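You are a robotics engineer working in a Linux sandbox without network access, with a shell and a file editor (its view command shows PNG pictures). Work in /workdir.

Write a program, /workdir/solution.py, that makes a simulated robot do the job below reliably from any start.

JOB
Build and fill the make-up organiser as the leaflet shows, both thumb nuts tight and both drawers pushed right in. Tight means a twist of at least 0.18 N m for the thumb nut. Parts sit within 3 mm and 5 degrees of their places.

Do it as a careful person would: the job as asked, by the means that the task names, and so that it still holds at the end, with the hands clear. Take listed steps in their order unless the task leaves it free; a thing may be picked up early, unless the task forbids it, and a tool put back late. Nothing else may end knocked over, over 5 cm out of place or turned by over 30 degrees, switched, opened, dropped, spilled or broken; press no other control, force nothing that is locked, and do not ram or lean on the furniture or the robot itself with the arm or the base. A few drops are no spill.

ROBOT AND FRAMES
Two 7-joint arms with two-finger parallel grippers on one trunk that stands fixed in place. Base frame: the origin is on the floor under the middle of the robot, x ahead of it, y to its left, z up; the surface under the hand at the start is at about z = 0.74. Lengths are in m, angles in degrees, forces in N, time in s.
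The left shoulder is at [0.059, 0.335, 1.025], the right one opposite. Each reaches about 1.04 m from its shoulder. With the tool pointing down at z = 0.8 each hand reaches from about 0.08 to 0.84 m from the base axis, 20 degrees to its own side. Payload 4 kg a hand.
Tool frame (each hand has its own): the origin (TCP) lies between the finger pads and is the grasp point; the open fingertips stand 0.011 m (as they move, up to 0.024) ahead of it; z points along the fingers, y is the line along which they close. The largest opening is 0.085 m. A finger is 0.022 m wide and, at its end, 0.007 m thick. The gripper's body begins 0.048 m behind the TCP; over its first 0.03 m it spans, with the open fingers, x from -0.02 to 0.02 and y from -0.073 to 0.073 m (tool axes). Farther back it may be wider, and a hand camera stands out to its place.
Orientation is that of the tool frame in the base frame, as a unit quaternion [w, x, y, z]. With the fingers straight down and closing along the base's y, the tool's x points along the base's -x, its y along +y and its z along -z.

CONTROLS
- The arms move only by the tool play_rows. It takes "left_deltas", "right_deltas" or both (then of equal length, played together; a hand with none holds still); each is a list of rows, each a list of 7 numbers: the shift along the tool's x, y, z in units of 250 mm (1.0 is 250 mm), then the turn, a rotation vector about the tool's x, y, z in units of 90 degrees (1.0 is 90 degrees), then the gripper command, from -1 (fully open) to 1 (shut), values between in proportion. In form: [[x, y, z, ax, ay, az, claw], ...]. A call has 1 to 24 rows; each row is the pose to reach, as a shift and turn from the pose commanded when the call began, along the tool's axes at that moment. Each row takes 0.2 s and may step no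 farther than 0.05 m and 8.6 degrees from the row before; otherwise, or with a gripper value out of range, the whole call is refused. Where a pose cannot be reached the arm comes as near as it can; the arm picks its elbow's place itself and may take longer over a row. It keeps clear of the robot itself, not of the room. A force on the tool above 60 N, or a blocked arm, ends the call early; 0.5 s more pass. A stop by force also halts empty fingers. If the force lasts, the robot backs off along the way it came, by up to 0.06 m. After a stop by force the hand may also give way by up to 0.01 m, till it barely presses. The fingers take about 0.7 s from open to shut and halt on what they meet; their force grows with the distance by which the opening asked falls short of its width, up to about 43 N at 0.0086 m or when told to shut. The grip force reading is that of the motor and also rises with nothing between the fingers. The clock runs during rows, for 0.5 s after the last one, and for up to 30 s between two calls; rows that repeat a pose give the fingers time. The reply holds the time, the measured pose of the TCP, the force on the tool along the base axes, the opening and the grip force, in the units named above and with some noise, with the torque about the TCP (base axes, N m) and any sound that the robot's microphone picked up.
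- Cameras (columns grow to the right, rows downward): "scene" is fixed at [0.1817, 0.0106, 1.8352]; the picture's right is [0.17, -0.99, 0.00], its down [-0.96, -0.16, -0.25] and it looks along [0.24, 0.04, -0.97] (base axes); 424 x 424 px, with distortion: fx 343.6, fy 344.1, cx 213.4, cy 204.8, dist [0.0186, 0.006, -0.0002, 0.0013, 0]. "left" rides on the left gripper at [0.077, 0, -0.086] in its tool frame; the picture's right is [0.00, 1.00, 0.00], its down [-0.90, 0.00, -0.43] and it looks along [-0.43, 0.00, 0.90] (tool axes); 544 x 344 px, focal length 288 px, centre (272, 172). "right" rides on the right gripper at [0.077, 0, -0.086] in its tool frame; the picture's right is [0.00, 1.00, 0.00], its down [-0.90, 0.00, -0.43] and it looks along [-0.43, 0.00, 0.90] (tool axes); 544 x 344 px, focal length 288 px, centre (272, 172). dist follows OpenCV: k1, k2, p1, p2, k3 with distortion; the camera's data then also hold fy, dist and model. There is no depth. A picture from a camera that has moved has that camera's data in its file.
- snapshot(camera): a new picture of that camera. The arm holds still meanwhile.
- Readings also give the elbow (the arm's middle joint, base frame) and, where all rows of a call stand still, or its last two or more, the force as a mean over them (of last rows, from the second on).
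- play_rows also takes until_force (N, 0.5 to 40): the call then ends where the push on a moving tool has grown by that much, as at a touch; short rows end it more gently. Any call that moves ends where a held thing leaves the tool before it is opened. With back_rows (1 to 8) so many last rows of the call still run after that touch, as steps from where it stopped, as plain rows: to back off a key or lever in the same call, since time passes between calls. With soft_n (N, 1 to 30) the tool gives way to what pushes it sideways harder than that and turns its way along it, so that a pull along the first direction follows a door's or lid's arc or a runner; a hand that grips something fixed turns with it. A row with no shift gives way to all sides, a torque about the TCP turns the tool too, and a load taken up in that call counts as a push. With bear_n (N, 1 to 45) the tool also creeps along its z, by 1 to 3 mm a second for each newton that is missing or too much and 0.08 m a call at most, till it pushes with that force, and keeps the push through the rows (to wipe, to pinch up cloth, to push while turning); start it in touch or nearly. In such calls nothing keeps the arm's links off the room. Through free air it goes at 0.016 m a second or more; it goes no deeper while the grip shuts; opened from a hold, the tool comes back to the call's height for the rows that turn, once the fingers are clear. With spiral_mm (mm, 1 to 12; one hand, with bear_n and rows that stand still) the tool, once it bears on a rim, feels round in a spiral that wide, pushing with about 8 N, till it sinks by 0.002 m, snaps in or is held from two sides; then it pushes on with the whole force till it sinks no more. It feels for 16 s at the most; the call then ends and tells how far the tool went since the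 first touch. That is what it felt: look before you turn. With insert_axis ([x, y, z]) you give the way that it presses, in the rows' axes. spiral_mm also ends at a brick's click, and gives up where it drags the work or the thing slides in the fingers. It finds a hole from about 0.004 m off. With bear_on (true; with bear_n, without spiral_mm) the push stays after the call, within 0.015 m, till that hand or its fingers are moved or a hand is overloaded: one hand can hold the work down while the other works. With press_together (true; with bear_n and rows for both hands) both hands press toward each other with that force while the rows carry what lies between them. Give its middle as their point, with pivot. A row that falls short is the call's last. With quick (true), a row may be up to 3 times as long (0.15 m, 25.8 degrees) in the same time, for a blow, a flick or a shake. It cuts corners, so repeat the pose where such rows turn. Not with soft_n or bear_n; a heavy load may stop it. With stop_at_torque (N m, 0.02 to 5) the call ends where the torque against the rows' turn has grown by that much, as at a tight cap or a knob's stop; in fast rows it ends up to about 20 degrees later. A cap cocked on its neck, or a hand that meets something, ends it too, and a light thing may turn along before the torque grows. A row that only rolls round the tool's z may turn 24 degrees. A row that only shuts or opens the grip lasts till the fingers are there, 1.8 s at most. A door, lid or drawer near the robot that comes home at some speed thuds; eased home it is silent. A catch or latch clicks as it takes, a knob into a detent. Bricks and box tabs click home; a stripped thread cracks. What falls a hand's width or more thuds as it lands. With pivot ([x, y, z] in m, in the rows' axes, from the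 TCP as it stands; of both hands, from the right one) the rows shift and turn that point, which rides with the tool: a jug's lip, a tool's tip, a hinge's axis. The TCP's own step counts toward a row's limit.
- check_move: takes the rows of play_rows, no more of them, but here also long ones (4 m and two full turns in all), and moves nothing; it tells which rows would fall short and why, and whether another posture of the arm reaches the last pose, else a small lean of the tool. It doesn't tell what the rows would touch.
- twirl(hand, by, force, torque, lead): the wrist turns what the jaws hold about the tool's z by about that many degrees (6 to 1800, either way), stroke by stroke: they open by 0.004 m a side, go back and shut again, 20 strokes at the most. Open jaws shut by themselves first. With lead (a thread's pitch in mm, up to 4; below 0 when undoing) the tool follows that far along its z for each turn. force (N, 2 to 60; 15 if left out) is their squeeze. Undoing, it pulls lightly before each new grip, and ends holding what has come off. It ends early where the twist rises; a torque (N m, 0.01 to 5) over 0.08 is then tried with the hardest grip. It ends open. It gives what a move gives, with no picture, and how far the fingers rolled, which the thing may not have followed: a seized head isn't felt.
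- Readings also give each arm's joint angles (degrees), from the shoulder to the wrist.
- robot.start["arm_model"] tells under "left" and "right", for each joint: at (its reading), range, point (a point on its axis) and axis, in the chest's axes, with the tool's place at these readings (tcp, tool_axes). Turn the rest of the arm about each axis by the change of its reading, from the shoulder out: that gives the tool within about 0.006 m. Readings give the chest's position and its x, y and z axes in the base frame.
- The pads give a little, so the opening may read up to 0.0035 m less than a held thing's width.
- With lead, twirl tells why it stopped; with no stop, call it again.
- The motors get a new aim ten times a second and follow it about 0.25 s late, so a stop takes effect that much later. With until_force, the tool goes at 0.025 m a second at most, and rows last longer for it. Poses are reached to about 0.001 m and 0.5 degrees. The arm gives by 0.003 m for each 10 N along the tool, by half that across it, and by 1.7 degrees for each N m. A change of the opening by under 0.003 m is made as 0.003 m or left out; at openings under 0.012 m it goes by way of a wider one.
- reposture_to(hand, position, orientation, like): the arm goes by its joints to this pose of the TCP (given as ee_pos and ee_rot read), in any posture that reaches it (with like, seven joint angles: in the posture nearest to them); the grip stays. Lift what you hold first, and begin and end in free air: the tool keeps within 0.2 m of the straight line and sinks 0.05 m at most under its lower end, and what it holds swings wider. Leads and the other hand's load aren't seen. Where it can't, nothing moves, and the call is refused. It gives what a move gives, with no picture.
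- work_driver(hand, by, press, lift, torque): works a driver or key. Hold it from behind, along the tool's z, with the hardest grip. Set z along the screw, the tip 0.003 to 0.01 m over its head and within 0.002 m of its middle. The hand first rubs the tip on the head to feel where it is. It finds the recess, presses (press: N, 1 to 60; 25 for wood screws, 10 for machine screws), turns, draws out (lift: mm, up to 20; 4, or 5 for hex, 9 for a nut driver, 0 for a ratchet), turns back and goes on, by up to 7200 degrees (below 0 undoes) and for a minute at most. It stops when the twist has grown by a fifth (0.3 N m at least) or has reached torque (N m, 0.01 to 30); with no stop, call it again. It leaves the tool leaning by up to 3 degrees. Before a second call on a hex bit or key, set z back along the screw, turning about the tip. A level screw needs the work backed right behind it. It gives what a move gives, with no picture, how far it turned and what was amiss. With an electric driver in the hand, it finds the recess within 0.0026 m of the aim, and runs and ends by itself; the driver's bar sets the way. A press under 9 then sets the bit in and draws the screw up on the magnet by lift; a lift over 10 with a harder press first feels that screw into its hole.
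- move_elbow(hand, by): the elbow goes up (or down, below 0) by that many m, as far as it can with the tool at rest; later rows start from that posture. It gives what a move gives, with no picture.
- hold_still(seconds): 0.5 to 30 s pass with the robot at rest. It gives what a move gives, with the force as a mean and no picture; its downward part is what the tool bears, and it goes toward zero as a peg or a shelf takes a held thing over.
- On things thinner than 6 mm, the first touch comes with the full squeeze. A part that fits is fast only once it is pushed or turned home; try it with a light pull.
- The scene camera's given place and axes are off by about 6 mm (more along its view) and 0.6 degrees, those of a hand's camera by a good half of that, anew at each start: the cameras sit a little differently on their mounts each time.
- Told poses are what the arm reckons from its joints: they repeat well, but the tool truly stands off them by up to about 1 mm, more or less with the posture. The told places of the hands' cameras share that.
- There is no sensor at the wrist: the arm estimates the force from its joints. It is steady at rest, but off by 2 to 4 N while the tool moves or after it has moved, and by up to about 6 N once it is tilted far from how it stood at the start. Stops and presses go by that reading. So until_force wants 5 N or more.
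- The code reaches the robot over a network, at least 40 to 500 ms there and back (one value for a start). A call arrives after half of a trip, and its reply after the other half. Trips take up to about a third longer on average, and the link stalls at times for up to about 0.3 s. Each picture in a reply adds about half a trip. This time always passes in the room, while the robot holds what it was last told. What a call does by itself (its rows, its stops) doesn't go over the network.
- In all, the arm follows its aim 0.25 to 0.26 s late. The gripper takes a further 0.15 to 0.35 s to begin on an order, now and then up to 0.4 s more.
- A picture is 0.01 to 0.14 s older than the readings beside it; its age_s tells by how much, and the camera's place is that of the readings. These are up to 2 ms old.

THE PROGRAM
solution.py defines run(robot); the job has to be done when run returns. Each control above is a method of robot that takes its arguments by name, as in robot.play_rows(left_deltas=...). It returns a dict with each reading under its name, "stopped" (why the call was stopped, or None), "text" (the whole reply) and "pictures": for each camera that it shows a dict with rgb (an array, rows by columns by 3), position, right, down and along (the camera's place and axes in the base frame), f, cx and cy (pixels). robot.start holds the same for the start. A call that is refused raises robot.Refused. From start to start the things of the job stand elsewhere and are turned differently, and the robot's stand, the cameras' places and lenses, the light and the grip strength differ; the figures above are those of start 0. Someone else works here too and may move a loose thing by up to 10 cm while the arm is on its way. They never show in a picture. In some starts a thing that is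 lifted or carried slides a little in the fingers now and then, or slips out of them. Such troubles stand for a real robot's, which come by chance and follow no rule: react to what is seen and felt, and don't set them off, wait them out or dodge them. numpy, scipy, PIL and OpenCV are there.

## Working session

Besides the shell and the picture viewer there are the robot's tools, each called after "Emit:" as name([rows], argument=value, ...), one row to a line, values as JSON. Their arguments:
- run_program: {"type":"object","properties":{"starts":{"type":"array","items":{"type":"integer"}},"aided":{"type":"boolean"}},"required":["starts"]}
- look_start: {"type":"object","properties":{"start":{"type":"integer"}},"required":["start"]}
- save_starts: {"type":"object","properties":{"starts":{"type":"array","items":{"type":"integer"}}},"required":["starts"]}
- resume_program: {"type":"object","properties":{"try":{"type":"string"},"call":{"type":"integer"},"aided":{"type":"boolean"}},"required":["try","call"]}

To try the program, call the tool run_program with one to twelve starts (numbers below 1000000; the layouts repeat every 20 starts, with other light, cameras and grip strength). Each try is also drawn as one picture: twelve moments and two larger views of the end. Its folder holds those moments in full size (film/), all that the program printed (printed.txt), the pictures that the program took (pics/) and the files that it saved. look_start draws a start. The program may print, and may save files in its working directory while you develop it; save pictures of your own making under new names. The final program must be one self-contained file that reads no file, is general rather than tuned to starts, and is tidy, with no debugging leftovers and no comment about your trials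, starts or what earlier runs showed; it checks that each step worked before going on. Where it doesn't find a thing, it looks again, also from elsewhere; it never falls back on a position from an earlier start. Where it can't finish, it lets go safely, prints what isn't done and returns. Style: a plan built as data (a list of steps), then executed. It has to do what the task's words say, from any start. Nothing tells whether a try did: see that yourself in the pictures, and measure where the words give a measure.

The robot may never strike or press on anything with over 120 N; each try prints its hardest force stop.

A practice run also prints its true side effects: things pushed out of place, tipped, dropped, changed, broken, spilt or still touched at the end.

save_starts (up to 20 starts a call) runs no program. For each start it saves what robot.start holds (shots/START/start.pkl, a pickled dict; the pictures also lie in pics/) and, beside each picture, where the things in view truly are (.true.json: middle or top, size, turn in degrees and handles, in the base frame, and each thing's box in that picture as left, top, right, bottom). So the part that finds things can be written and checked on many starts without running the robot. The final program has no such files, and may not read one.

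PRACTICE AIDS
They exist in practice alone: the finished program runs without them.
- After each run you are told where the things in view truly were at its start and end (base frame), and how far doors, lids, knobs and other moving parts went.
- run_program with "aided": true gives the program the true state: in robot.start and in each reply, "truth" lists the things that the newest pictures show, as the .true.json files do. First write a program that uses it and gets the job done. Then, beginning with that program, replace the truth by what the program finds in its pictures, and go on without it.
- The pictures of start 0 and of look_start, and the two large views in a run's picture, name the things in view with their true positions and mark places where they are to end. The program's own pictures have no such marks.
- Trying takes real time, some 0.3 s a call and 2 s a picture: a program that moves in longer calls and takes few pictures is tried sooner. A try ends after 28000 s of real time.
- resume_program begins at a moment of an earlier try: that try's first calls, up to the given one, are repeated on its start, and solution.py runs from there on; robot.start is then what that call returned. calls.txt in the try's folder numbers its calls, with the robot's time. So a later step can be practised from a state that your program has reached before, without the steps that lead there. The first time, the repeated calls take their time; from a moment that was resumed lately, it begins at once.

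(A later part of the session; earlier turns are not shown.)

```bash
cd /workdir && cat src/d_fit.py src/e_rig.py
```

```text
# ---------------------------------------------------------------- fitting parts to pictures

class View:
    """A hand camera's picture, with the poses and openings of both hands when it was taken."""

    def __init__(self, picture, hand, tools, gaps, mounts):
        self.hand, self.tools, self.gaps, self.mounts = hand, tools, gaps, mounts
        self.rgb = np.asarray(picture["rgb"], np.float32)
        self.smooth = cv2.GaussianBlur(self.rgb, (0, 0), 0.7)
        self.focal = picture["f"]
        self.centre = np.array([picture["cx"], picture["cy"]]) - 0.5
        self.size = np.array(self.rgb.shape[1::-1])
        self.error = np.eye(4)
        self.grippers = {name: gripper_shape(round(gaps[name] / MM)) for name in HANDS}

    def camera(self, thing=None):
        """The camera's pose; the arm's own error doesn't count for what this hand holds."""
        riding = thing is not None and thing.holder == self.hand
        return self.tools[self.hand] @ (np.eye(4) if riding else self.error) @ self.mounts[self.hand]

    def pixels(self, local):
        return self.focal * local[..., :2] / np.maximum(local[..., 2:], 1e-4) + self.centre

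    def project(self, points):
        return self.pixels(apply(inv(self.camera()), points))

    def inside(self, pixels, margin=3):
        return ((pixels >= margin) & (pixels < self.size - 1 - margin)).all(-1)

    def blockers(self, things, seen):
        """What may stand between the camera and the thing `seen`: shapes, their poses and how much to grow them."""
        return ([(thing.shape, thing.placed(self.tools), -0.0002 if thing is seen else 0.0004) for thing in things]
                + [(self.grippers[name], self.tools[name], 0.0008 if name == self.hand else 0.004) for name in HANDS])


def hidden(points, eye, blockers):
    """Which of the points lie behind one of the blockers."""
    behind = np.zeros(len(points), bool)
    for shape, pose, grow in blockers:
        back = inv(pose)
        start = apply(back, points)
        ray = apply(back, eye) - start
        ray[np.abs(ray) < 1e-9] = 1e-9
        near = ~behind & crosses(start, ray, shape.bounds, grow)
        if near.any():
            behind[near] = crosses(start[near], ray[near], shape.boxes, grow)
    return behind


def crosses(start, ray, boxes, grow):
    """Whether each ray meets any of the boxes between its start and nine tenths of its length."""
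    first = (boxes[None, :, :, 0] - grow - start[:, None]) / ray[:, None]
    second = (boxes[None, :, :, 1] + grow - start[:, None]) / ray[:, None]
    enter, leave = np.minimum(first, second).max(2), np.maximum(first, second).min(2)
    return ((leave > np.maximum(enter, 0.008)) & (enter < 0.9)).any(1)


def sample(image, pixels):
    shape = pixels.shape[:-1]
    flatted = pixels.reshape(-1, 2).astype(np.float32)
    padded = np.vstack([flatted, np.zeros((-len(flatted) % 256 + 256, 2), np.float32)]).reshape(-1, 256, 2)
    values = cv2.remap(image, padded, None, cv2.INTER_LINEAR, borderMode=cv2.BORDER_REPLICATE)
    return values.reshape(-1, *image.shape[2:])[:len(flatted)].reshape(*shape, *image.shape[2:])


class Sighting:
    """The edge points of one thing that one view should show, and where the picture has them."""

    def __init__(self, thing, view, scene):
        self.thing, self.view = thing, view
        pose, camera = thing.placed(view.tools), view.camera(thing)
        self.points, self.tangents, self.groups = thing.shape.edges(apply(inv(pose), camera[:3, 3]))
        self.project()
        self.keep(view.inside(self.pixels, 4) & (self.local[:, 2] > 0.03) & (self.stretch > 0.25))
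        scene = [thing] + [other for other in scene if other is not thing]
        self.keep(~hidden(apply(pose, self.points), camera[:3, 3], view.blockers(scene, thing)))
        self.keep(~self.crowded())

    def keep(self, mask):
        self.points, self.tangents, self.groups = self.points[mask], self.tangents[mask], self.groups[mask]
        self.project()

    def project(self):
        view = self.view
        self.relative = inv(view.camera(self.thing)) @ self.thing.placed(view.tools)
        self.local = apply(self.relative, self.points)
        self.pixels = view.pixels(self.local)
        along = view.pixels(self.local + 1e-4 * self.tangents @ self.relative[:3, :3].T) - self.pixels
        self.stretch = np.linalg.norm(along, axis=1) * self.local[:, 2] / view.focal / 1e-4
        self.along = unit(along)
        self.normals = self.along[:, ::-1] * (1, -1)

    def crowded(self):
        """Points with another edge so close beside them that the two blur into one."""
        step = self.pixels[None] - self.pixels[:, None]
        across = np.abs(np.einsum("ijk,ik->ij", step, self.normals))
        beside = np.abs(np.einsum("ijk,ik->ij", step, self.along)) < 7
        parallel = np.abs(self.along @ self.along.T) > 0.95
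        return ((across > 0.35) & (across < 2.6) & beside & parallel & (self.groups[:, None] != self.groups)).any(1)

    def search(self, radius):
        """Look along each point's normal for the likeliest edge within `radius` pixels."""
        offsets = np.arange(-radius - 1, radius + 1.01, 0.5)
        grid = (self.pixels[:, None, None] + offsets[None, :, None, None] * self.normals[:, None, None]
                + np.array([-1.0, 0, 1.0])[None, None, :, None] * self.along[:, None, None])
        profile = sample(self.view.smooth, grid).mean(2)
        contrast = (np.linalg.norm(profile[:, 2:] - profile[:, :-2], axis=2)
                    / np.sqrt(np.linalg.norm(profile[:, 1:-1], axis=2) + 40))
        middle, before, after = contrast[:, 1:-1], contrast[:, :-2], contrast[:, 2:]
        peaks = (middle >= before) & (middle > after) & (middle > 0.3)
        merit = peaks * np.sqrt(middle) * np.exp(-0.5 * (offsets[2:-2] / (0.7 * radius)) ** 2)
        best = (np.arange(len(merit)), merit.argmax(1))
        bend = np.minimum(before[best] + after[best] - 2 * middle[best], -1e-6)
        found = offsets[2:-2][best[1]] + 0.25 * (before[best] - after[best]) / bend
        self.strength = np.where(peaks[best], np.minimum(middle[best] / 1.2, 1.0), 0.0)
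        self.found = self.pixels + np.where(peaks[best], found, 0)[:, None] * self.normals

    def misses(self):
        self.project()
        return ((self.found - self.pixels) * self.normals).sum(1)

    def swelling(self):
        """How each point's picture moves along its normal if the part is a little larger than its model."""
        return ((self.pixels - self.pixels.mean(0)) * self.normals).sum(1) * 0.0004 / self.thing.shape.radius

    def slopes(self, origin):
        """How each point's picture moves along its normal with a twist in the frame `origin` (camera axes)."""
        depth = self.local[:, 2]
        gradient = self.view.focal / depth[:, None] * np.c_[self.normals, -(self.normals * self.local[:, :2]).sum(1) / depth]
        gradient, points = gradient @ origin[:3, :3], apply(inv(origin), self.local)
        return np.hstack([gradient, np.cross(points, gradient)])


def spread(x, y, z, about_x, about_y, about_z):
    """Standard deviations of a pose, given in mm and degrees."""
    return np.r_[np.array([x, y, z]) * MM, np.radians([about_x, about_y, about_z])]


STANDING = spread(20, 20, 0.4, 0.1, 0.1, 20)
ARM_ERROR = spread(0.3, 0.3, 0.3, 0.04, 0.04, 0.04)
MOUNT_ERROR = spread(3, 3, 3, 0.4, 0.4, 0.4)


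def fit(freedom, views, scene, radii=(5, 3, 2, 1.5), calibrate=False, priors=None, riders=()):
    """Move things (thing: standard deviations) till their edges lie on those in the views.

    The edges of `riders` count for the things that hold them. The last view is taken as true, the
    others may be off by the arm's error. With `calibrate` the cameras' mounts move too. Gives for
    each thing the share of its edge points that were found.
    """
    things = list(freedom)
    watched = things + [rider for rider in riders if rider not in freedom]
    hands = sorted({view.hand for view in views}) if calibrate else []
    mounts = views[0].mounts
    for view in views:
        view.error = np.eye(4)
    loose = views if calibrate else views[:-1]
    blocks = things + loose + hands
    pivots = {thing: thing.pivot() for thing in things}
    origins = {thing: (priors or {}).get(thing, thing.pose) for thing in things}
    arm_errors = [ARM_ERROR * (1 if calibrate or view.hand == views[-1].hand else 4) for view in loose]
    stiffness = np.concatenate([freedom[thing] for thing in things] + arm_errors + [MOUNT_ERROR] * len(hands)) ** -2.0
    for radius in radii:
        sightings = [Sighting(thing, view, scene) for thing in watched for view in views]
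        sightings = [sighting for sighting in sightings if len(sighting.points)]
        for sighting in sightings:
            sighting.search(radius)
        for scale in radius * np.array([1.0, 0.6, 0.4, 0.3]):
            errors = [inv(pivots[thing]) @ thing.pose @ inv(origins[thing]) @ pivots[thing] for thing in things]
            errors += [view.error for view in loose] + [inv(CAMERA_MOUNT) @ mounts[hand] for hand in hands]
            normal = np.diag(stiffness)
            pull = -stiffness * np.concatenate([to_vector(error) for error in errors])
            for sighting in sightings:
                thing, view, misses = sighting.thing, sighting.view, sighting.misses()
                columns = {}
                for mover in (thing, thing.holder):
                    if mover in freedom:
                        pivot = mover.placed(view.tools) @ inv(mover.pose) @ pivots[mover]
                        columns[blocks.index(mover)] = sighting.slopes(inv(view.camera(thing)) @ pivot)
                if view in loose and thing.holder != view.hand:
                    columns[blocks.index(view)] = -sighting.slopes(inv(mounts[view.hand]))
                if calibrate:
                    columns[blocks.index(view.hand)] = -sighting.slopes(np.eye(4))
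                weights = sighting.strength / (1 + (misses / scale) ** 2) ** 2
                weights /= 0.3 ** 2 + 0.12 ** 2 * np.bincount(sighting.groups, weights)[sighting.groups]
                slopes = np.hstack(list(columns.values()))
                index = np.concatenate([np.arange(6 * block, 6 * block + 6) for block in columns])
                swelling = sighting.swelling()
                weighted = slopes.T * weights
                weighted -= np.outer(weighted @ swelling, weights * swelling) / (weights @ swelling ** 2 + 1)
                normal[np.ix_(index, index)] += weighted @ slopes
                pull[index] += weighted @ misses
            for block, step in zip(blocks, np.linalg.solve(normal, pull).reshape(-1, 6)):
                if isinstance(block, Thing):
                    block.pose = pivots[block] @ from_vector(step) @ inv(pivots[block]) @ block.pose
                elif isinstance(block, View):
                    block.error = block.error @ from_vector(step)
                else:
                    mounts[block] = mounts[block] @ from_vector(step)
    shares = {}
    for thing in things:
        own = [s for s in sightings if s.thing is thing or s.thing.holder is thing and s.thing not in freedom]
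        hits = np.concatenate([(np.abs(s.misses()) < 1.0) & (s.strength > 0) for s in own] + [np.zeros(0)])
        shares[thing] = hits.sum() / max(len(hits), 15)
    return shares


def best_fit(thing, poses, freedom, views, scene, radii=(4, 3, 2, 1.5), riders=()):
    """Fit a thing from each of these poses and keep the best outcome; the first has a head start. Gives its share."""
    outcomes = []
    for thing.pose in poses:
        share = fit({thing: freedom}, views, scene, radii, riders=riders)[thing]
        outcomes.append((share + 0.06 * (not outcomes), share, thing.pose))
    _, share, thing.pose = max(outcomes, key=lambda outcome: outcome[0])
    return share


def edge_share(thing, pose, views, scene, radius):
    """How well the views have edges within `radius` pixels of those of a thing at this pose."""
    thing.pose, hits = pose, [np.zeros(0)]
    for view in views:
        sighting = Sighting(thing, view, scene)
        if len(sighting.points):
            sighting.search(radius)
            hits.append(sighting.strength * np.exp(-(sighting.misses() / radius) ** 2))
    return np.concatenate(hits).sum() / max(sum(map(len, hits)), 15)


def seems_gone(thing, view, scene):
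    """Whether a view should show a thing plainly but has few of its edges."""
    sighting = Sighting(thing, view, scene)
    if len(sighting.points) < 0.3 * len(thing.shape.points) or sighting.local[:, 2].mean() > 0.55:
        return False
    sighting.search(2.5)
    return (sighting.strength > 0).mean() < 0.25


# ---------------------------------------------------------------- moving the robot

SHORT = "it fell short"
LANDING = spread(0.35, 0.35, 0.35, 0.2, 0.2, 0.2)
AIM_DRIFT = spread(0.1, 0.1, 0.1, 0.03, 0.03, 0.03)


class Trouble(Exception):
    """A step didn't go as it should."""


class Rig:
    """The robot's newest readings, its arms and the calibration of the hand cameras."""

    def __init__(self, robot):
        self.robot = robot
        self.readings = robot.start
        self.mounts = {hand: CAMERA_MOUNT.copy() for hand in HANDS}
        self.arms = {hand: Arm(self, hand) for hand in HANDS}

    def call(self, control, **arguments):
        try:
            self.readings = getattr(self.robot, control)(**arguments)
        except self.robot.Refused as refusal:
            raise Trouble(f"{control} was refused: {refusal}")
        called(self, control, arguments)  #dbg
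        return self.readings

    def tools(self):
        return {hand: arm.pose() for hand, arm in self.arms.items()}

    def gaps(self):
        return {hand: arm.gap() for hand, arm in self.arms.items()}

    def look(self, *hands):
        """Pictures of these hands' cameras, once the arms are at rest."""
        self.call("hold_still", seconds=0.5)
        pictures = {hand: self.robot.snapshot(camera=hand)["pictures"][hand] for hand in hands}
        tools = self.tools()
        for hand, picture in pictures.items():
            axes = Rotation.from_matrix(np.array([picture["right"], picture["down"], picture["along"]]).T)
            tools[hand] = frame(picture["position"], axes.as_matrix()) @ inv(CAMERA_MOUNT)
            self.arms[hand].note_pictured(tools[hand])
        views = [View(pictures[hand], hand, tools, self.gaps(), self.mounts) for hand in hands]
        pictured(views)  #dbg
        return views


class Arm:
    """One arm. Poses are those of the TCP, in the frame in which its camera's places are told.

    Rows count from the pose last commanded, which the robot doesn't tell. `aim` is an estimate of it,
    and `doubt` its covariance; each landing in free air improves it.
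    """

    def __init__(self, rig, hand):
        self.rig, self.hand = rig, hand
        self.offset = np.zeros(3)
        self.claw = -1.0
        self.aim_anew()

    def reading(self, name):
        return self.rig.readings[f"{self.hand}_{name}"]

    def told(self):
        w, x, y, z = self.reading("ee_rot")
        return frame(self.reading("ee_pos"), Rotation.from_quat([x, y, z, w]).as_matrix())

    def pose(self):
        return shift(*self.offset) @ self.told()

    def aimed(self):
        return shift(*self.offset) @ self.aim

    def gap(self):
        return self.reading("finger_gap")

    def note_pictured(self, tool):
        self.offset = tool[:3, 3] - self.told()[:3, 3]

    def aim_anew(self):
        self.aim, self.doubt = self.told(), np.diag(spread(2, 2, 2, 0.5, 0.5, 0.5) ** 2)

    def aim_at(self, pose):
        back = inv(pose) @ self.aim
        carry = np.kron(np.eye(2), back[:3, :3])
        carry[:3, 3:] = np.cross(back[:3, 3], back[:3, :3].T).T
        self.aim, self.doubt = pose, carry @ self.doubt @ carry.T + np.diag(AIM_DRIFT ** 2)

    def note_landed(self):
        gain = self.doubt @ inv(self.doubt + np.diag(LANDING ** 2))
        self.aim = self.aim @ from_vector(gain @ to_vector(inv(self.aim) @ self.told()))
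        self.doubt = self.doubt - gain @ self.doubt

    def play(self, poses, free=True, **options):
        """Play poses as rows; `free` says that the last one is in free air. Gives why it was stopped, if it was."""
        while len(poses):
            rows, poses = shift(*-self.offset) @ np.array(poses[:20]), poses[20:]
            steps = [to_vector(inv(self.aim) @ pose) for pose in rows]
            deltas = [[float(value) for value in (*step[:3] / 0.25, *step[3:] / (np.pi / 2), self.claw)] for step in steps]
            stopped = self.rig.call("play_rows", **{self.hand + "_deltas": deltas}, **options)["stopped"]
            self.aim_at(rows[-1])
            distance, angle = apart(self.aim, self.told())
            if stopped or free and (distance > 0.004 or angle > 2):
                if not stopped: log("   short", self.hand, md(inv(self.aim) @ self.told()), self.reading("joint angles"))  #dbg
                self.aim_anew()
                return stopped or SHORT
        if free:
            self.note_landed()
        return None

    def follow(self, poses):
        """Play poses through free air. Tells whether the arm got to the last one."""
        stopped = self.play(poses)
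        if stopped not in (None, SHORT):
            raise Trouble(f"the {self.hand} arm was stopped: {stopped}")
        return stopped is None

    def go(self, target, pace=0.04):
        if not any(self.follow(between(self.aimed(), target, pace)) for _ in range(3)):
            raise Trouble(f"the {self.hand} arm didn't get where it should")

    def feel(self, target, force=5, pace=0.003):
        """Go straight to a pose, or till the push has grown by `force`. Tells whether something was met."""
        return self.play(between(self.aimed(), target, pace), free=False, until_force=force) is not None

    def bear(self, direction, force, **options):
        """Push along a direction (base axes) with this force; the tool stays where that takes it."""
        axis = [float(value) for value in direction @ self.aim[:3, :3]]
        self.play([self.aimed()] * 3, free=False, bear_n=force, insert_axis=axis, **options)
        self.aim_anew()

    def twirl(self, degrees, **options):
        """Turn what the jaws hold, stroke by stroke. Gives why it stopped, if it did."""
        stopped = self.rig.call("twirl", hand=self.hand, by=degrees, **options)["stopped"]
        self.claw = 1 - 2 * self.gap() / OPENING
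        self.aim_anew()
        return stopped

    def raise_elbow(self):
        self.rig.call("move_elbow", hand=self.hand, by=0.3)
        self.aim_anew()

    def swing(self, target, joints):
        """Go to a pose by the joints, ending in the posture nearest to `joints`."""
        told = shift(*-self.offset) @ target
        x, y, z, w = Rotation.from_matrix(told[:3, :3]).as_quat()
        stopped = self.rig.call("reposture_to", hand=self.hand, position=told[:3, 3].tolist(),
                                orientation=[float(w), float(x), float(y), float(z)], like=joints)["stopped"]
        self.aim_anew()
        if stopped:
            raise Trouble(f"the {self.hand} arm didn't get where it should: {stopped}")

    def jaws(self, gap):
        claw = float(np.clip(1 - 2 * gap / OPENING, -1, 1))
        if claw != self.claw:
            self.claw = claw
            self.play([self.aimed()], free=False)
```

```bash
cd /workdir && cat src/f_find.py src/g_grips.py src/z_main.py
```

```text
# ---------------------------------------------------------------- finding parts on the table

# Ranges of hue (degrees), saturation and brightness, all against the table's grey.
COLOURS = {"pine": ((55, 75), (0.11, 0.40), (1.0, 9)), "oak": ((52, 72), (0.14, 0.42), (0.35, 1.7)),
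           "cherry": ((41, 57), (0.12, 0.38), (0.7, 9)), "pink": ((5, 43), (0.07, 0.32), (0.5, 9)),
           "green": ((140, 215), (0.04, 0.4), (0.3, 9)), "purple": ((262, 318), (0.06, 0.5), (0.2, 9)),
           "gold": ((60, 95), (0.15, 0.8), (0.3, 9)), "red": ((15, 37), (0.30, 2), (0.5, 9)),
           "orange": ((43, 60), (0.28, 0.8), (0.6, 9)), "white": ((-20, 380), (-1, 0.11), (1.3, 9)),
           "black": ((-20, 380), (-1, 0.2), (-1, 0.72))}
GOLD_END = 0.030


def within(values, limits, softness):
    return np.clip(np.minimum(values - limits[0], limits[1] - values) / softness + 0.5, 0, 1)


def silhouette(view, pose, shape, mask, near=0.02):
    """Clear the mask where a shape stands in the view."""
    for box in shape.boxes:
        local = apply(inv(view.camera()) @ pose, np.stack(np.meshgrid(*box), -1).reshape(-1, 3))
        ahead, behind = local[local[:, 2] > near], local[local[:, 2] <= near]
        cuts = [a + (b - a) * (a[2] - near) / (a[2] - b[2]) for a in ahead for b in behind]
        if len(ahead):
            corners = np.round(view.pixels(np.vstack([ahead] + cuts))).astype(np.int32)
            cv2.fillConvexPoly(mask, cv2.convexHull(corners), 0)


class Evidence:
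    """What a view tells about things that aren't known yet: colours and edges where nothing known stands."""

    def __init__(self, view, known):
        self.view = view
        self.open = np.ones(view.rgb.shape[:2], np.uint8)
        for hand in HANDS:
            silhouette(view, view.tools[hand], view.grippers[hand], self.open)
        for thing in known:
            silhouette(view, thing.placed(view.tools), thing.shape, self.open)
        self.open = cv2.erode(self.open, np.ones((5, 5)), borderValue=0)
        pixels = view.smooth[::4, ::4].reshape(-1, 3) + 1
        level = pixels.mean(1)
        greys = pixels[(np.abs(pixels / level[:, None] - 1).max(1) < 0.2) & (level > 50) & (level < 170)]
        red, green, blue = np.moveaxis(view.smooth / (np.median(greys, 0) if len(greys) else 95.0), 2, 0)
        across, up = red - green, (red + green - 2 * blue) / np.sqrt(3)
        self.hue = np.degrees(np.arctan2(up, across)) % 360
        self.saturation = np.hypot(across, up) / (red + green + blue + 0.1)
        self.brightness = np.maximum(np.maximum(red, green), blue)
        tone = np.sqrt(view.smooth + 15)
        along_x, along_y = (cv2.Sobel(tone, cv2.CV_32F, *order) / 8 for order in ((1, 0), (0, 1)))
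        self.tensor = cv2.GaussianBlur(np.dstack([(along_x ** 2).sum(2), (along_x * along_y).sum(2),
                                                  (along_y ** 2).sum(2)]), (0, 0), 1.0)

    def likeness(self, colour):
        hue, saturation, brightness = COLOURS[colour]
        around = 1
        if colour == "black":
            around = np.where(self.open, np.minimum(self.brightness, 1.2), 0.85).astype(np.float32)
            around = cv2.morphologyEx(around, cv2.MORPH_CLOSE, np.ones((25, 25))) + 0.01
        return (within(self.hue, hue, 6) * within(self.saturation, saturation, 0.04)
                * within(self.brightness / around, brightness, 0.2) * self.open).astype(np.float32)


def paints(thing, count, random):
    """Points on a thing, and the colour of each."""
    points = thing.shape.surface(0.004)
    if thing.kind == "wall":
        points = points[points[:, 2] > np.where(points[:, 1] < -0.002, DECK_Z - 1, WALL_TOP - 1) * MM]
    if thing.kind == "leaflet":
        points = points[(points[:, 1] == 0) & (points[:, 2] < 0.12)]
    gold = (thing.kind == "lipstick") & (points[:, 2] < GOLD_END)
    gold |= (thing.kind == "drawer") & (points[:, 1] < -DRAWER[1] / 2 * MM - 0.004)
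    chance = np.where(gold, 0.25 / max(gold.sum(), 1), 0.75 / (~gold).sum())
    drawn = random.choice(len(points), count, p=chance / chance.sum())
    return points[drawn], np.where(gold[drawn], "gold", thing.colour)


class Template:
    """A thing and its riders at rest on the table: coloured points, edge points and a ring around them."""

    def __init__(self, thing, riders, rest, random):
        family = [(thing, rest)] + [(rider, rest @ rider.pose) for rider in riders]
        painted = [paints(member, 64 // len(family), random) if member.colour else (np.zeros((0, 3)), [])
                   for member, _ in family]
        self.points = np.vstack([apply(pose, points) for (_, pose), (points, _) in zip(family, painted)])
        self.colours = np.concatenate([colours for _, colours in painted])
        edges = np.vstack([np.c_[apply(pose, member.shape.points), member.shape.tangents @ pose[:3, :3].T]
                           for member, pose in family])
        edges = edges[random.choice(len(edges), 80)]
        self.edges, self.tangents = edges[:, :3], edges[:, 3:]
        corners = np.vstack([apply(pose, member.shape.surface(0.02)) for member, pose in family])
        self.low, self.high = corners.min(0), corners.max(0)
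        low, high = self.low - 0.012, self.high + 0.012
        self.reach = np.linalg.norm(high[:2] - low[:2]) / 2
        self.ring = np.array([(*(low + (high - low) * share)[:2], 0) for t in np.arange(6) / 6
                              for share in ((t, 0, 0), (1, t, 0), (1 - t, 1, 0), (0, 1 - t, 0))])

    def rate(self, places, layers, edges):
        """How well the template fits at each place (x, y, yaw in radians)."""
        poses = np.tile(np.eye(4), (len(places), 1, 1))
        poses[:, :3, :3] = Rotation.from_euler("z", places[:, 2]).as_matrix()
        poses[:, :3, 3] = np.c_[places[:, :2], np.full(len(places), TABLE)]
        sums, weights = np.zeros((3, len(places))), np.zeros((3, len(places)))
        for evidence, likeness in layers:
            view, known = evidence.view, evidence.open.astype(np.float32)
            relative = (inv(view.camera()) @ poses)[:, :3].astype(np.float32)
            origins = relative[:, :, 3]
            near = view.inside(view.pixels(origins), -view.focal * self.reach / np.maximum(origins[:, 2:], 0.05))
            if not near.any():
                continue
            relative = relative[near]

            def seen(points):
                local = relative @ np.c_[points, np.ones(len(points))].T.astype(np.float32)
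                return view.pixels(local.transpose(0, 2, 1)).astype(np.float32)

            def read(image, pixels):
                return cv2.remap(image, pixels, None, cv2.INTER_LINEAR)

            inner, ring = seen(self.points), seen(self.ring)
            ring[self.shadowed(-np.einsum("nij,ni->nj", relative[:, :, :3], relative[:, :, 3]))] = -9
            for colour, image in likeness.items():
                sums[0, near] += read(image, inner[:, self.colours == colour]).sum(1) / len(self.points)
            sums[1, near] += np.max([read(image, ring) for image in likeness.values()], 0).mean(1)
            weights[0, near] += read(known, inner).mean(1)
            weights[1, near] += read(known, ring).mean(1)
            if edges:
                at = seen(self.edges)
                dx, dy = np.moveaxis(unit(seen(self.edges + 0.001 * self.tangents) - at), 2, 0)
                xx, xy, yy = np.moveaxis(read(evidence.tensor, at), 2, 0)
                across = xx * dy * dy - 2 * xy * dx * dy + yy * dx * dx
                counted = read(known, at)
                sums[2, near] += (np.maximum(2 * across - xx - yy, 0) / (xx + yy + 0.03) * counted).mean(1)
                weights[2, near] += counted.mean(1)
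        colour, spill, edge = sums / (weights + [[0.8], [0.05], [0.4]])
        return (colour - spill) * (0.2 + edge if edges else 1)

    def shadowed(self, eyes):
        """Which of the ring's points the thing itself may hide from each eye."""
        ray = eyes[:, None, :2] - self.ring[:, :2] + 1e-9
        first, second = ((side[:2] - self.ring[:, :2]) / ray for side in (self.low, self.high))
        enter, leave = np.minimum(first, second).max(2), np.maximum(first, second).min(2)
        return (leave > np.maximum(enter, 0)) & (enter < self.high[2] / eyes[:, 2:])

    def guesses(self, layers, count, random):
        """Places at which some point of the template lies on a pixel of its colour."""
        places = []
        for evidence, likeness in layers:
            camera = evidence.view.camera()
            for colour, image in likeness.items():
                blobs = (image > 0.4).astype(np.uint8)
                _, labels, sizes, _ = cv2.connectedComponentsWithStats(blobs)
                rows, columns = np.nonzero(blobs & (sizes[labels, 4] > 8))
                if not len(rows):
                    continue
                chance = sizes[labels[rows, columns], 4] ** -0.6
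                drawn = random.choice(len(rows), count // len(layers) // len(likeness), p=chance / chance.sum())
                rays = np.c_[(np.c_[columns, rows][drawn] - evidence.view.centre) / evidence.view.focal, np.ones(len(drawn))]
                rays = rays @ camera[:3, :3].T
                x, y, z = random.choice(self.points[self.colours == colour], len(drawn)).T
                hits = camera[:3, 3] + rays * ((TABLE + z - camera[2, 3]) / np.minimum(rays[:, 2], -0.05))[:, None]
                yaw = random.uniform(-np.pi, np.pi, len(drawn))
                places.append(np.c_[hits[:, 0] - np.cos(yaw) * x + np.sin(yaw) * y,
                                    hits[:, 1] - np.sin(yaw) * x - np.cos(yaw) * y, yaw])
        return np.vstack(places + [np.zeros((0, 3))])

    def search(self, layers, allowed, random):
        """The likeliest places with their ratings, found by scattering ever less around the best so far."""
        places = self.guesses(layers, 8000, random)
        places = places[allowed(places)]
        if not len(places):
            return []
        scale = np.array([1, 1, 1 / self.reach])
        for stage, scatter in enumerate(np.geomspace(0.25 * self.reach, 0.001, 10)):
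            ratings, best = self.rate(places, layers, stage > 1), []
            ratings[~allowed(places)] = -1
            while len(best) < (40 if stage < 4 else 10) and ratings.max() > -1:
                best.append((ratings.max(), places[ratings.argmax()]))
                away = places - best[-1][1]
                away[:, 2] = wrap(away[:, 2], 2 * np.pi)
                ratings[np.linalg.norm(away / scale, axis=1) < 0.004 + 0.2 * self.reach] = -1
            places = np.array([place for _, place in best])
            young = np.repeat(places, 25, 0)
            places = np.vstack([places, places + (0, 0, np.pi), young + random.normal(0, scatter, young.shape) * scale])
        return best


def rests_of(kind):
    """The ways in which a thing may stand or lie on the table."""
    turns = {"wall": [("y", 90), ("y", -90)], "mirror": [("x", 90), ("x", -90)], "divider": [("x", 90)],
             "nut": [("x", 0), ("x", 180)], "lipstick": [("x", 0), ("x", 90)], "cup": [("x", 0), ("x", 90), ("y", 90)],
             "drawer": [("x", 0), ("x", 180), ("x", -90), ("y", 90), ("y", -90)]}.get(kind, [("x", 0)])
    rests = [shift(z=-apply(turn(*each), SHAPES[kind].corners)[:, 2].min()) @ turn(*each) for each in turns]
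    return {"base": [at(0, 0, BASE_TOP)], "deck": rests + [at(0, 0, 11)]}.get(kind, rests)


def vacant(points, things):
    """Which of these places on the table (x, y) aren't taken by one of the things."""
    free = np.ones(len(points), bool)
    for thing in things:
        local = apply(inv(thing.placed()), np.c_[points, np.full(len(points), TABLE + 0.01)])
        free &= ~((local[:, :2] > thing.shape.low[:2] - 0.006) & (local[:, :2] < thing.shape.high[:2] + 0.006)
                  & (np.abs(local[:, 2:]) < 0.2)).all(1)
    return free


def locate(thing, riders, rests, views, known, allowed):
    """Put a thing where the views show it best. Gives how sure that is: colour rating and share of edges."""
    random = np.random.default_rng(0)
    evidences = [Evidence(view, known) for view in views]
    colours = {"gold", *(member.colour for member in [thing] + riders)}
    likeness = [{colour: evidence.likeness(colour) for colour in colours} for evidence in evidences]
    standing = [other for other in known if other.holder is None]
    options = []
    for rest in rests:
        template = Template(thing, riders, rest, random)
        layers = [(evidence, {colour: images[colour] for colour in sorted(set(template.colours))})
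                  for evidence, images in zip(evidences, likeness)]
        found = template.search(layers, lambda places: allowed(places) & vacant(places[:, :2], standing), random)
        options += [(rating, flat(x, y, TABLE, np.degrees(yaw)) @ rest) for rating, (x, y, yaw) in found]
    options.sort(key=lambda option: -option[0])
    results = [(0.0, 0.0, thing.pose)]
    for rating, pose in options[:6]:
        if rating > 0.5 * options[0][0] > 0:
            thing.holder, thing.pose = None, pose
            share = fit({thing: STANDING}, views, known + [thing] + riders, (4, 2.5, 1.5), riders=riders)[thing]
            results.append((rating, share, thing.pose))
    rating, share, thing.pose = max(results, key=lambda result: result[0] * min(result[1], 0.75) ** 3)
    return rating, share


# ---------------------------------------------------------------- ways to hold the parts

def box_gaps(boxes, poses, others):
    """The least gap between `boxes` at each of the poses and the boxes `others`; below 0 where they overlap."""
    own = poses[:, :3, :3].transpose(0, 2, 1)
    fixed = np.broadcast_to(np.eye(3), own.shape)
    axes = np.concatenate([fixed, own, np.cross(own[:, :, None], fixed[:, None]).reshape(-1, 9, 3)], 1)
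    lengths = np.linalg.norm(axes, axis=2, keepdims=True)
    axes = np.where(lengths > 1e-3, axes / (lengths + 1e-9), axes[:, :1]).transpose(0, 2, 1).astype(np.float32)
    turned = own.astype(np.float32) @ axes
    middles = boxes.mean(2) @ turned + poses[:, None, :3, 3] @ axes
    halves = np.ptp(boxes, axis=2) / 2 @ np.abs(turned)
    gaps = np.abs(middles[:, :, None] - (others.mean(2) @ axes)[:, None])
    gaps -= halves[:, :, None] + (np.ptp(others, axis=2) / 2 @ np.abs(axes))[:, None]
    return gaps.max(3).min((1, 2))


def separation(shape, poses, other, pose, enough=0.04):
    """How far a shape at each of the poses stays from another; exact only up to `enough`."""
    poses = inv(pose) @ poses
    gaps = np.linalg.norm(np.maximum(np.abs(poses[:, :3, :3] @ shape.middle + poses[:, :3, 3] - other.middle)
                                     - (other.high - other.middle), 0), axis=1) - shape.radius
    for boxes, others in ((shape.bounds, other.bounds), (shape.boxes, other.bounds), (shape.boxes, other.boxes)):
        near = gaps < enough
        if near.any():
            gaps[near] = box_gaps(boxes, poses[near], others)
    return gaps


class Grip(NamedTuple):
    """The tool's pose in a part's frame, the width held and the opening around it (mm), and how poor a hold it is."""
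    pose: np.ndarray
    width: int
    opening: int
    cost: float


@lru_cache(None)
def grips_of(kind):
    found = []
    for closing, width, opening, cost, leans, spots in pinches(kind):
        down = unit(closing * closing[2] - UP) if abs(closing[2]) < 0.99 else np.array([0, 1.0, 0])
        for lean in leans:
            along = Rotation.from_rotvec(np.radians(lean) * closing).apply(down)
            for side in (1, -1):
                axes = np.c_[np.cross(side * closing, along), side * closing, along]
                poses = np.array([frame(np.array(spot) * MM + along * (depth * MM - fingertip(width * MM)), axes)
                                  for spot, depth in spots])
                fitting = np.flatnonzero(separation(gripper_shape(opening), poses, SHAPES[kind], np.eye(4)) > 0.0012)
                found += [Grip(poses[index], width, opening, cost + 0.25 * index) for index in fitting[:2]]
    return found


@lru_cache(None)
def pushes_of(kind):
    """Poses in which the shut fingers touch a drawer's knob from the front."""
    found = []
    for roll, pitch, spin in product(range(-40, 41, 20), range(-20, 61, 10), (90, -90)):
        axes = rot("y", roll) @ rot("x", pitch) @ rot("z", spin) @ rot("y", 180)
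        tip = np.array([0, -DRAWER[1] / 2 - KNOB_LENGTH, KNOB_Z]) * MM
        start = frame(tip + axes[:, 2] * (7 * MM * np.cos(np.radians(1.5 * pitch)) - fingertip(0)), axes)
        poses = moved([start] * 150, np.outer(np.arange(150), (0, -0.2 * MM, 0)))
        touching = np.flatnonzero(separation(gripper_shape(0), poses, SHAPES[kind], np.eye(4)) < 0)
        found.append(Grip(poses[touching[-1]], 0, 0, abs(roll) / 40 + abs(pitch) / 20))
    return found


def pinches(kind):
    """Closing direction, width, opening, cost and leans of each pinch, and spots with the fingertips' depth past them."""
    x, y, z = np.eye(3)
    upper = range(-60, 61, 10)
    if kind == "wall":
        return [(x, 5, 20, 0, upper, [((0, 28, 58), 14), ((0, 28, 63), 11)]),
                (x, 5, 20, 0.3, upper, [((0, 48, 58), 14)]), (x, 5, 20, 0.3, upper, [((0, 8, 58), 14)]),
                (x, 5, 20, 1, upper, [((0, -36, 28), 12)])]
    if kind in ("mirror", "divider"):
        middle = [(0, 160), (-25, 152), (25, 152)] if kind == "mirror" else [(0, 58)]
        return ([(y, 5, 20, 0, upper, [((along, 0, height), 15)]) for along, height in middle]
                + [(y, 5, 20, abs(along) / 100, upper, [((along, 0, 58), 14)]) for along in (-100, -86, -72, 72, 86, 100)])
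    if kind == "deck":
        return [(y, 57, 68, 0, range(-50, 51, 10), [((end, 0, 2.5), 9), ((end, 0, 2.5), 5)]) for end in (-160, 160)]
    if kind == "nut":
        return [(rot("z", yaw) @ x, 26, 42, 0, [0], [((0, 0, 6.5), 3.5)]) for yaw in range(0, 180, 15)]
    if kind == "drawer":
        knob = [((0, out, KNOB_Z), depth) for out, depth in ((-38, 8), (-40, 8), (-42, 8), (-44, 7), (-46, 6), (-49, 5))]
        return ([(rot("y", roll) @ x, 15, 32, abs(roll) / 60, range(-75, 76, 15), knob) for roll in range(-45, 46, 15)]
                + [(y, 3, 18, 1.5, upper, [((0, 27.7, 27), 10)])]
                + [(x, 3, 18, 1.5, upper, [((side, 0, 27), 10)]) for side in (-38.2, 38.2)])
    if kind == "cup":
        return ([(y, 36, 50, abs(along) / 60, upper, [((along, 0, 88), 10), ((along, 0, 91), 7)]) for along in (-18, 0, 18)]
                + [(x, 3, 16, 1, upper, [((side, 0, 88), 10), ((side, 0, 92), 7)]) for side in (-37.7, 37.7)]
                + [(x, 78, 85, 1.5, upper, [((0, 0, 88), 10), ((0, 0, 91), 7)])])
    return [(closing, 18, 32, 0, upper, [((0, 0, 74), 10), ((0, 0, 75), 7)]) for closing in (x, y)]


def symmetries(kind):
    """The turns that leave a part as it was."""
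    count = {"divider": 2, "deck": 2, "cup": 2, "lipstick": 4, "nut": 24}.get(kind, 1)
    return [turn("z", 360 * index / count) for index in range(count)]


# ---------------------------------------------------------------- the plan

# What stands on the table: kind, colour, how it rests, and what it carries (mm).
STOCK = [("base", None, shift(z=BASE_TOP * MM), []), ("deck", None, shift(z=0.011), []),
         ("leaflet", None, turn("x", -28), []),
         ("panel rack", None, np.eye(4), [(kind, (0, y, 8)) for kind, y in zip(("mirror", "divider"), RACKED_PANELS)]),
         ("wall rack", None, np.eye(4), [("wall", (x, 2.5, 15)) for x in RACKED_WALLS])]
STOCK += [(kind, colour, np.eye(4), []) for kind, colour in (
    ("cup", None), ("cup", None), ("drawer", None), ("drawer", None), ("lipstick", "red"), ("lipstick", "orange"),
    ("nut", None), ("nut", None), ("lipstick", "black"))]


def rising(*heights):
    return tuple((0, 0, height) for height in heights)


PLAN = [
    *(Step(f"wall {number}", "wall", (x, 0, 0), rising(-1, 13), "insert") for number, x in enumerate(WALL_X, 1)),
    Step("mirror panel", "mirror", (0, MIRROR_Y, 0), rising(-1, 43, 80), "insert"),
    Step("divider", "divider", (0, DIVIDER_Y, 0), rising(-1, 43, 80), "insert"),
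    Step("deck", "deck", (0, DECK_Y, DECK_Z), ((0, 0, -1), (0, 0, 21), (0, -4, 28), (0, -4, 42)), "lay"),
    *(Step(f"thumb nut {number}", "nut", (x, DECK_Y, DECK_Z + SHEET), rising(0, 16, 30), "screw")
      for number, x in enumerate((-STUD_X, STUD_X), 1)),
    *(Step(f"drawer {number}", "drawer", (x, -23.5, 0), ((0, -28, 0.6), (0, -70, 0.6), (0, -70, 25)), "slide")
      for number, x in enumerate((-86, 86), 1)),
    *(Step(f"cup {number}", "cup", (x, 30, 0), rising(-1, 81), "insert") for number, x in enumerate((-86, 86), 1)),
    *(Step(f"{colour} lipstick", "lipstick", (x, DECK_Y, -BASE_TOP), rising(-1, 20, 67), "insert", colour)
      for colour, x in zip(("red", "orange", "black"), WELL_X)),
]
```

```bash
cd /workdir && cat src/h_plan.py
```

```text
# ---------------------------------------------------------------- planning moves

ROOMY = 0.025
BACK = 0.05
LIFT = np.array([0 * UP, 0.03 * UP])
TRUNK = Shape([[(-300, 150), (-450, 450), (0, 1150)]])
TABLE_TOP = Shape([[(0, 1500), (-1500, 1500), (-700, 0)]])
STANDERS = ("nut", "drawer", "cup", "lipstick")


class Berth(NamedTuple):
    """A pose for a part, and the shifts that lead from there out into free air."""
    pose: np.ndarray
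    way: np.ndarray


class Meeting(NamedTuple):
    """A pose in the air at which the other hand takes a part over, and its grip."""
    pose: np.ndarray
    grip: Grip


@lru_cache(None)
def limb_shape(length):
    return Shape([[span(0, 100), span(0, 100), (-length / MM - 30, 50)]])


def other_hand(hand):
    return HANDS[1 - HANDS.index(hand)]


def cheapest(costs, count):
    """The indices of the least finite costs."""
    order = np.argsort(costs, axis=None, kind="stable")[:count]
    return [np.unravel_index(index, costs.shape) for index in order if np.isfinite(costs.flat[index])]


class Planner:
    """Tells which poses and ways are free, from the things known and the arms' build."""

    def __init__(self, start, things):
        self.things = things
        self.arms = {hand: Kinematics(start, hand) for hand in HANDS}
        self.ignored = []
        self.area = None
        self.level = TABLE

    def obstacles(self, moving=None):
        return [(thing.shape, thing.placed()) for thing in self.things
                if thing.holder not in HANDS and thing is not moving and thing not in self.ignored]

    def clearance(self, shape, poses, obstacles):
        gaps = np.full(len(poses), 0.04)
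        for other, pose in obstacles + [(TABLE_TOP, shift(z=self.level)), (TRUNK, np.eye(4))]:
            gaps = np.minimum(gaps, separation(shape, poses, other, pose))
        return gaps

    def room(self, hand, tools):
        """The least room of the joints (degrees) at each of the poses, whatever the stack's shape."""
        arm = self.arms[hand]
        return arm.room(arm.solve(tools.reshape(-1, 4, 4))).reshape(tools.shape[:-2])

    def limbs(self, hand, tools):
        """The forearm's and the upper arm's shapes and poses."""
        arm = self.arms[hand]
        elbows, wrists = arm.bones(arm.solve(tools))
        limbs = []
        for start, end, length in ((elbows, wrists, arm.fore), (arm.shoulder, elbows, arm.upper)):
            along = unit(end - start)
            across = unit(np.cross(along, (0.01, 0.02, 1)))
            poses = np.tile(np.eye(4), (len(tools), 1, 1))
            poses[:, :3, :3], poses[:, :3, 3] = np.stack([across, np.cross(along, across), along], 2), end
            limbs.append((limb_shape(length), poses))
        return limbs

    def hand_clearance(self, hand, tools, opening, obstacles):
        """How far the gripper and the forearm stay from everything at each of these poses."""
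        gaps = self.clearance(gripper_shape(opening), tools, obstacles)
        forearm, poses = self.limbs(hand, tools)[0]
        for other, pose in obstacles:
            gaps = np.minimum(gaps, separation(forearm, poses, other, pose))
        return gaps

    def arm_clearance(self, hand, tools, load, other):
        """How far an arm and its load stay from the other arm, which is given as (tool pose, load)."""
        def bodies(name, poses, held):
            return (self.limbs(name, poses) + [(gripper_shape(60), poses)]
                    + ([(held.shape, poses @ held.pose)] if held else []))
        theirs = bodies(other_hand(hand), other[0][None], other[1])
        return np.min([separation(shape, poses, their, pose[0], 0.1)
                       for shape, poses in bodies(hand, tools, load) for their, pose in theirs], 0)

    def rate(self, hand, thing, grips, berth):
        """The cost of each grip on a part that comes to a berth or leaves it; inf where it can't be done."""
        tools = berth.pose @ np.array([grip.pose for grip in grips])
        shifts = np.vstack([berth.way[:1]] + [np.linspace(a, b, 3)[1:] for a, b in zip(berth.way, berth.way[1:])])
        carried = np.stack([moved(tools, step) for step in shifts], 1)
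        emptied = np.stack([carried[:, 0] @ shift(z=-back) for back in (0, BACK / 2, BACK)], 1)
        room = self.room(hand, np.concatenate([carried, emptied], 1)).min(1)
        gaps, obstacles = np.where((room > 0) & (tools[:, 2, 2] < -0.25), 0.04, -1), self.obstacles(thing)
        for stack, sizes in ((emptied, [grip.opening for grip in grips]), (carried, [grip.width for grip in grips])):
            for size in set(sizes):
                some = (gaps > 0.0012) & (np.array(sizes) == size)
                if some.any():
                    least = self.hand_clearance(hand, stack[some].reshape(-1, 4, 4), size, obstacles)
                    gaps[some] = np.minimum(gaps[some], least.reshape(some.sum(), -1).min(1))
        loose = [(other.shape, other.pose) for other in self.things
                 if other.holder is None and other is not thing and other.kind in STANDERS and other not in self.ignored]
        if min([separation(thing.shape, moved([berth.pose] * len(shifts), shifts), *pair).min() for pair in loose] + [1]) < 0:
            gaps[:] = -1
        costs = (np.array([grip.cost for grip in grips]) / 2 + 3 * (1 + tools[:, 2, 2]) - 1.5 * self.arms[hand].sign * tools[:, 1, 3]
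                 + 1.5 * np.exp(-np.maximum(room, 0) / 10) + np.exp(-np.maximum(gaps, 0) / 0.004))
        return np.where(gaps > 0.0012, costs, np.inf)

    def rate_seatings(self, hand, thing, grips, berth):
        """Costs by symmetry of the part (rows) and grip (columns)."""
        turned = [grip._replace(pose=symmetry @ grip.pose) for symmetry in symmetries(thing.kind) for grip in grips]
        return self.rate(hand, thing, turned, berth).reshape(-1, len(grips))

    def route(self, hand, start, spin, goal, opening, load=None, other=None, moving=None):
        """Rows that lead from one tool pose to another through free air, or None.

        The hand leaves and arrives along straight lines; between those its joints move evenly.
        """
        arm, obstacles = self.arms[hand], self.obstacles(moving)

        def clearance(tools):
            gaps = self.hand_clearance(hand, tools, opening, obstacles)
            if load:
                gaps = np.minimum(gaps, self.clearance(load.shape, tools @ load.pose, obstacles))
            if other:
                gaps = np.minimum(gaps, self.arm_clearance(hand, tools, load, other) * 0.5)
            return gaps

        def lowness(pose):
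            """A cost for crossing the table so low that a thing that was moved meanwhile could be in the way."""
            lowest = apply(pose @ load.pose, load.shape.corners)[:, 2].min() if load else np.inf
            crossing = np.linalg.norm((goal - start)[:2, 3]) > 0.1
            return 0.2 * (crossing and min(lowest, pose[2, 3] - 0.025) < self.level + 0.105)

        def exits(pose):
            inward = unit((arm.shoulder - pose[:3, 3]) * (1, 1, 0))
            least = min(clearance(pose[None])[0] - 0.0005, 0.008)
            found = [(lowness(pose), np.zeros((0, 4, 4)), pose)] if least >= 0.008 else []
            back, slant = -pose[:3, 2], unit(UP + inward)
            for first, second in ((UP, UP), (back, UP), (UP, slant), (unit(2 * UP + inward),) * 2, (back, slant),
                                  (unit(UP + 2 * inward), slant), (back, back)):
                line = moved([pose] * 11, np.cumsum([0.02 * first] * 3 + [0.03 * second] * 8, 0))
                gaps, room = clearance(line), arm.room(arm.solve(line) * (1, 1, 1, 1, 1, 0))
                good = np.cumprod((gaps >= least) & (room > -3))
                found += [(0.03 * index + 0.001 * len(found) + lowness(line[index]), line[:index + 1], line[index])
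                          for index in (1, 2, 4, 6, 8, 10) if good[index] and gaps[index] > 0.012]
            return found

        pairs = sorted(product(exits(start), exits(goal)), key=lambda pair: pair[0][0] + pair[1][0])
        best = (0.008, None)
        for (_, out, first), (_, back, last) in pairs[:6] + pairs[6::max(len(pairs) // 30, 1)] + pairs[-3:]:
            ends = arm.solve(np.array([first, last]))
            ends[0, 5] = spin + wrap(ends[0, 5] - spin)
            fine = arm.forward(np.linspace(*ends, 40))
            steps = np.maximum(np.linalg.norm(np.diff(fine[:, :3, 3], axis=0), axis=1) / 0.04,
                               Rotation.from_matrix((inv(fine[:-1]) @ fine[1:])[:, :3, :3]).magnitude() / np.radians(7.2))
            travel = np.r_[0, np.cumsum(steps)]
            shares = np.interp(np.linspace(0, travel[-1], 2 * int(travel[-1]) + 3), travel, np.linspace(0, 1, 40))
            middle = arm.forward(ends[0] + shares[:, None] * (ends[1] - ends[0]))
            gaps = clearance(middle)
            away = np.linalg.norm(middle[:, None, :3, 3] - middle[[0, -1], :3, 3], axis=2)
            least = (gaps + np.maximum(ROOMY + 0.002 - gaps[[0, -1]] - 0.3 * away, 0).max(1)).min()
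            if least > best[0] and gaps.min() > 0.006:
                best = (least, np.concatenate([out, middle[2::2], back[-2::-1], [goal]]))
            if best[0] >= ROOMY:
                break
        return best[1]

    def can_carry(self, hand, thing, grip, start, goal):
        """Whether a part can be carried from one pose to another in this grip."""
        start, goal = start @ grip.pose, goal @ grip.pose
        spin = self.arms[hand].solve(start[None])[0, 5]
        return self.route(hand, start, spin, goal, grip.width, Thing(thing.kind, inv(grip.pose)), moving=thing) is not None

    def twist(self, hand, starts, goals):
        """A cost for how far the wrist has to spin between tool poses."""
        spins = [self.arms[hand].solve(poses.reshape(-1, 4, 4))[:, 5].reshape(poses.shape[:-2]) for poses in (starts, goals)]
        return np.abs(spins[1] - spins[0]) / 250

    def seating(self, hand, thing, grip, start, berth):
        """The berth, turned so that a part held in this grip can be brought there from `start`, or None."""
        goals = berth.pose @ np.array(symmetries(thing.kind))
        costs = self.rate_seatings(hand, thing, [grip], berth)[:, 0] + self.twist(hand, start @ grip.pose, goals @ grip.pose)
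        for index, in cheapest(costs, 3):
            if self.can_carry(hand, thing, grip, start, moved(goals[index], berth.way[-1])):
                return Berth(goals[index], berth.way)
        return None

    def good_grips(self, hand, thing, berth, count):
        grips = grips_of(thing.kind)
        return [grips[index] for index, in cheapest(self.rate_seatings(hand, thing, grips, berth).min(0), count)]

    def spot(self, hand, thing, grip, start, takers, shunned=None):
        """A free berth on the table for a held part, from which one of the takers (hand, grip) can fetch it."""
        grid = np.array(list(product(np.arange(0.2, 0.8, 0.025), np.arange(-0.6, 0.6, 0.025))))
        grid = grid[[cv2.pointPolygonTest(self.area, (x, y), True) > thing.shape.radius / 2 for x, y in grid]]
        if shunned is not None:
            grid = grid[np.linalg.norm(grid[:, None] - shunned[:, :2], axis=2).min(1) > 0.16]
        poses = np.array([flat(x, y, self.level, yaw) for x, y in grid for yaw in range(0, 360, 30)]).reshape(-1, 4, 4)
        gaps = np.min([separation(thing.shape, poses, *pair) for pair in self.obstacles(thing)], 0)
        poses, gaps = poses[gaps > 0.012], np.minimum(gaps[gaps > 0.012], 0.04)
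        if not len(poses) or not takers:
            return None
        rooms = np.array([self.room(name, poses @ other.pose) for name, other in takers])
        rooms = np.minimum(np.minimum(rooms, self.room(hand, poses @ grip.pose)), 25)
        costs = -rooms / 25 - gaps / 0.03 + np.linalg.norm(poses[:, :3, 3] - start[:3, 3], axis=1)
        costs = np.where(rooms > 3, costs + 0.05 * np.arange(len(takers))[:, None], np.inf)
        for index, in cheapest(costs.min(0), 60):
            berth, (name, other) = Berth(poses[index], LIFT), takers[costs[:, index].argmin()]
            if (np.isfinite(self.rate(hand, thing, [grip], berth) + self.rate(name, thing, [other], berth))[0]
                    and self.can_carry(hand, thing, grip, start, moved(berth.pose, LIFT[-1]))):
                return berth
        return None

    def meeting(self, hand, thing, grip, start, offered):
        """A meeting at which the other hand takes a held part over in one of the offered grips, or None."""
        taker, obstacles = other_hand(hand), self.obstacles(thing)
        turns = np.concatenate([euler("zx", *np.array(list(product(range(0, 360, 15), (0, 90, -90)))).T),
                                Rotation.random(200, random_state=0).as_matrix()])
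        poses = np.array([frame(place, rotation) for rotation in turns
                          for place in product((0.38, 0.48), (-0.1, 0, 0.1), (1.0, 1.08))]) @ shift(*-thing.shape.middle)
        poses = poses[np.min([self.room(hand, poses @ grip.pose @ shift(z=-back)) for back in (0, BACK)], 0) > 5]
        backs = np.array([shift(z=-back) for back in (0, BACK / 2, BACK)])
        apart_by = np.array([min(separation(gripper_shape(other.opening), other.pose @ backs, gripper_shape(grip.opening),
                                            grip.pose @ back).min() for back in backs) for other in offered])
        costs = np.where(apart_by > 0.012, 0.02 * np.arange(len(offered)) - 50 * np.minimum(apart_by, 0.04), np.inf)
        for index, in cheapest(costs, 6) if len(poses) else []:
            given, taken = poses @ grip.pose, poses @ offered[index].pose
            rooms = np.minimum(self.room(hand, given), self.room(taker, taken[:, None] @ backs).min(1))
            costs = np.where(rooms > 5, given[:, 2, 2] + taken[:, 2, 2] - np.minimum(rooms, 25) / 25, np.inf)
            for which, in cheapest(costs, 60):
                limbs = [self.limbs(name, tools[which][None]) for name, tools in ((hand, given), (taker, taken))]
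                if (min(separation(*first, second[0], second[1][0], 0.1)[0] for first, second in product(*limbs)) > 0.06
                        and self.hand_clearance(taker, taken[which] @ backs, offered[index].opening, obstacles).min() > 0.03
                        and self.clearance(thing.shape, poses[which][None], obstacles)[0] > 0.03
                        and self.can_carry(hand, thing, grip, start, poses[which])):
                    return Meeting(poses[which], offered[index])
        return None

    def detour(self, hand, thing, grip, start, offers):
        """Where a held part goes so as to change its grip for one of the offers (hand: grips), or None."""
        if thing.kind in STANDERS:
            berth = self.spot(hand, thing, grip, start, [(name, other) for name in HANDS for other in offers[name][:12]])
            if berth:
                return berth
        return self.meeting(hand, thing, grip, start, offers[other_hand(hand)]) if offers[other_hand(hand)] else None

    def offers(self, thing, berth):
        return {hand: self.good_grips(hand, thing, berth, 80) for hand in HANDS}

    def fetching(self, things, berth, shunned=()):
        """Which hand is to pick up which of the things, and in which grip, for it to get to the berth; or None."""
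        grips, goals = grips_of(things[0].kind), berth.pose @ np.array(symmetries(things[0].kind))
        held = np.array([grip.pose for grip in grips])
        takes = np.array([[self.rate(hand, thing, grips, Berth(thing.placed(), LIFT)) for hand in HANDS] for thing in things])
        puts = np.array([self.rate_seatings(hand, things[0], grips, berth) for hand in HANDS])
        twists = np.array([[self.twist(hand, thing.placed() @ held, goals[:, None] @ held) for hand in HANDS] for thing in things])
        for which, side, index in cheapest((takes[:, :, None] + puts + twists).min(2), 12):
            thing, hand = things[which], HANDS[side]
            if self.seating(hand, thing, grips[index], moved(thing.placed(), LIFT[-1]), berth):
                return hand, thing, grips[index]
        offers = self.offers(things[0], berth)
        for side in HANDS:
            if things[0].kind not in STANDERS and not offers[other_hand(side)]:
                takes[:, HANDS.index(side)] = np.inf
        candidates = cheapest(takes, 200)
        for which, side, index in candidates[:4] + candidates[4::5] if any(offers.values()) else []:
            thing, hand = things[which], HANDS[side]
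            if self.detour(hand, thing, grips[index], moved(thing.placed(), LIFT[-1]), offers):
                return hand, thing, grips[index]
        return None

    def viewpoints(self, hand, target, distances, tilts, others=()):
        """Free tool poses from which the camera has the target a little above its picture's middle."""
        distance, tilt, azimuth, roll = np.array(list(product(distances, tilts, range(0, 360, 30), range(0, 360, 45)))).T
        cameras = np.tile(np.eye(4), (len(roll), 1, 1))
        cameras[:, :3, :3] = euler("ZYZ", azimuth, 180 - tilt, roll)
        cameras[:, :3, 3] = target - distance[:, None] * cameras[:, :3, 2]
        tools = cameras @ turn("x", -8) @ inv(CAMERA_MOUNT)
        tools = tools[(self.room(hand, tools) > 10) & (tools[:, 2, 2] < -0.1)]
        if len(tools):
            tools = tools[self.hand_clearance(hand, tools, 85, self.obstacles()) > 0.03]
        for other in others:
            if len(tools):
                tools = tools[self.arm_clearance(hand, tools, None, other) > 0.06]
        return tools
```

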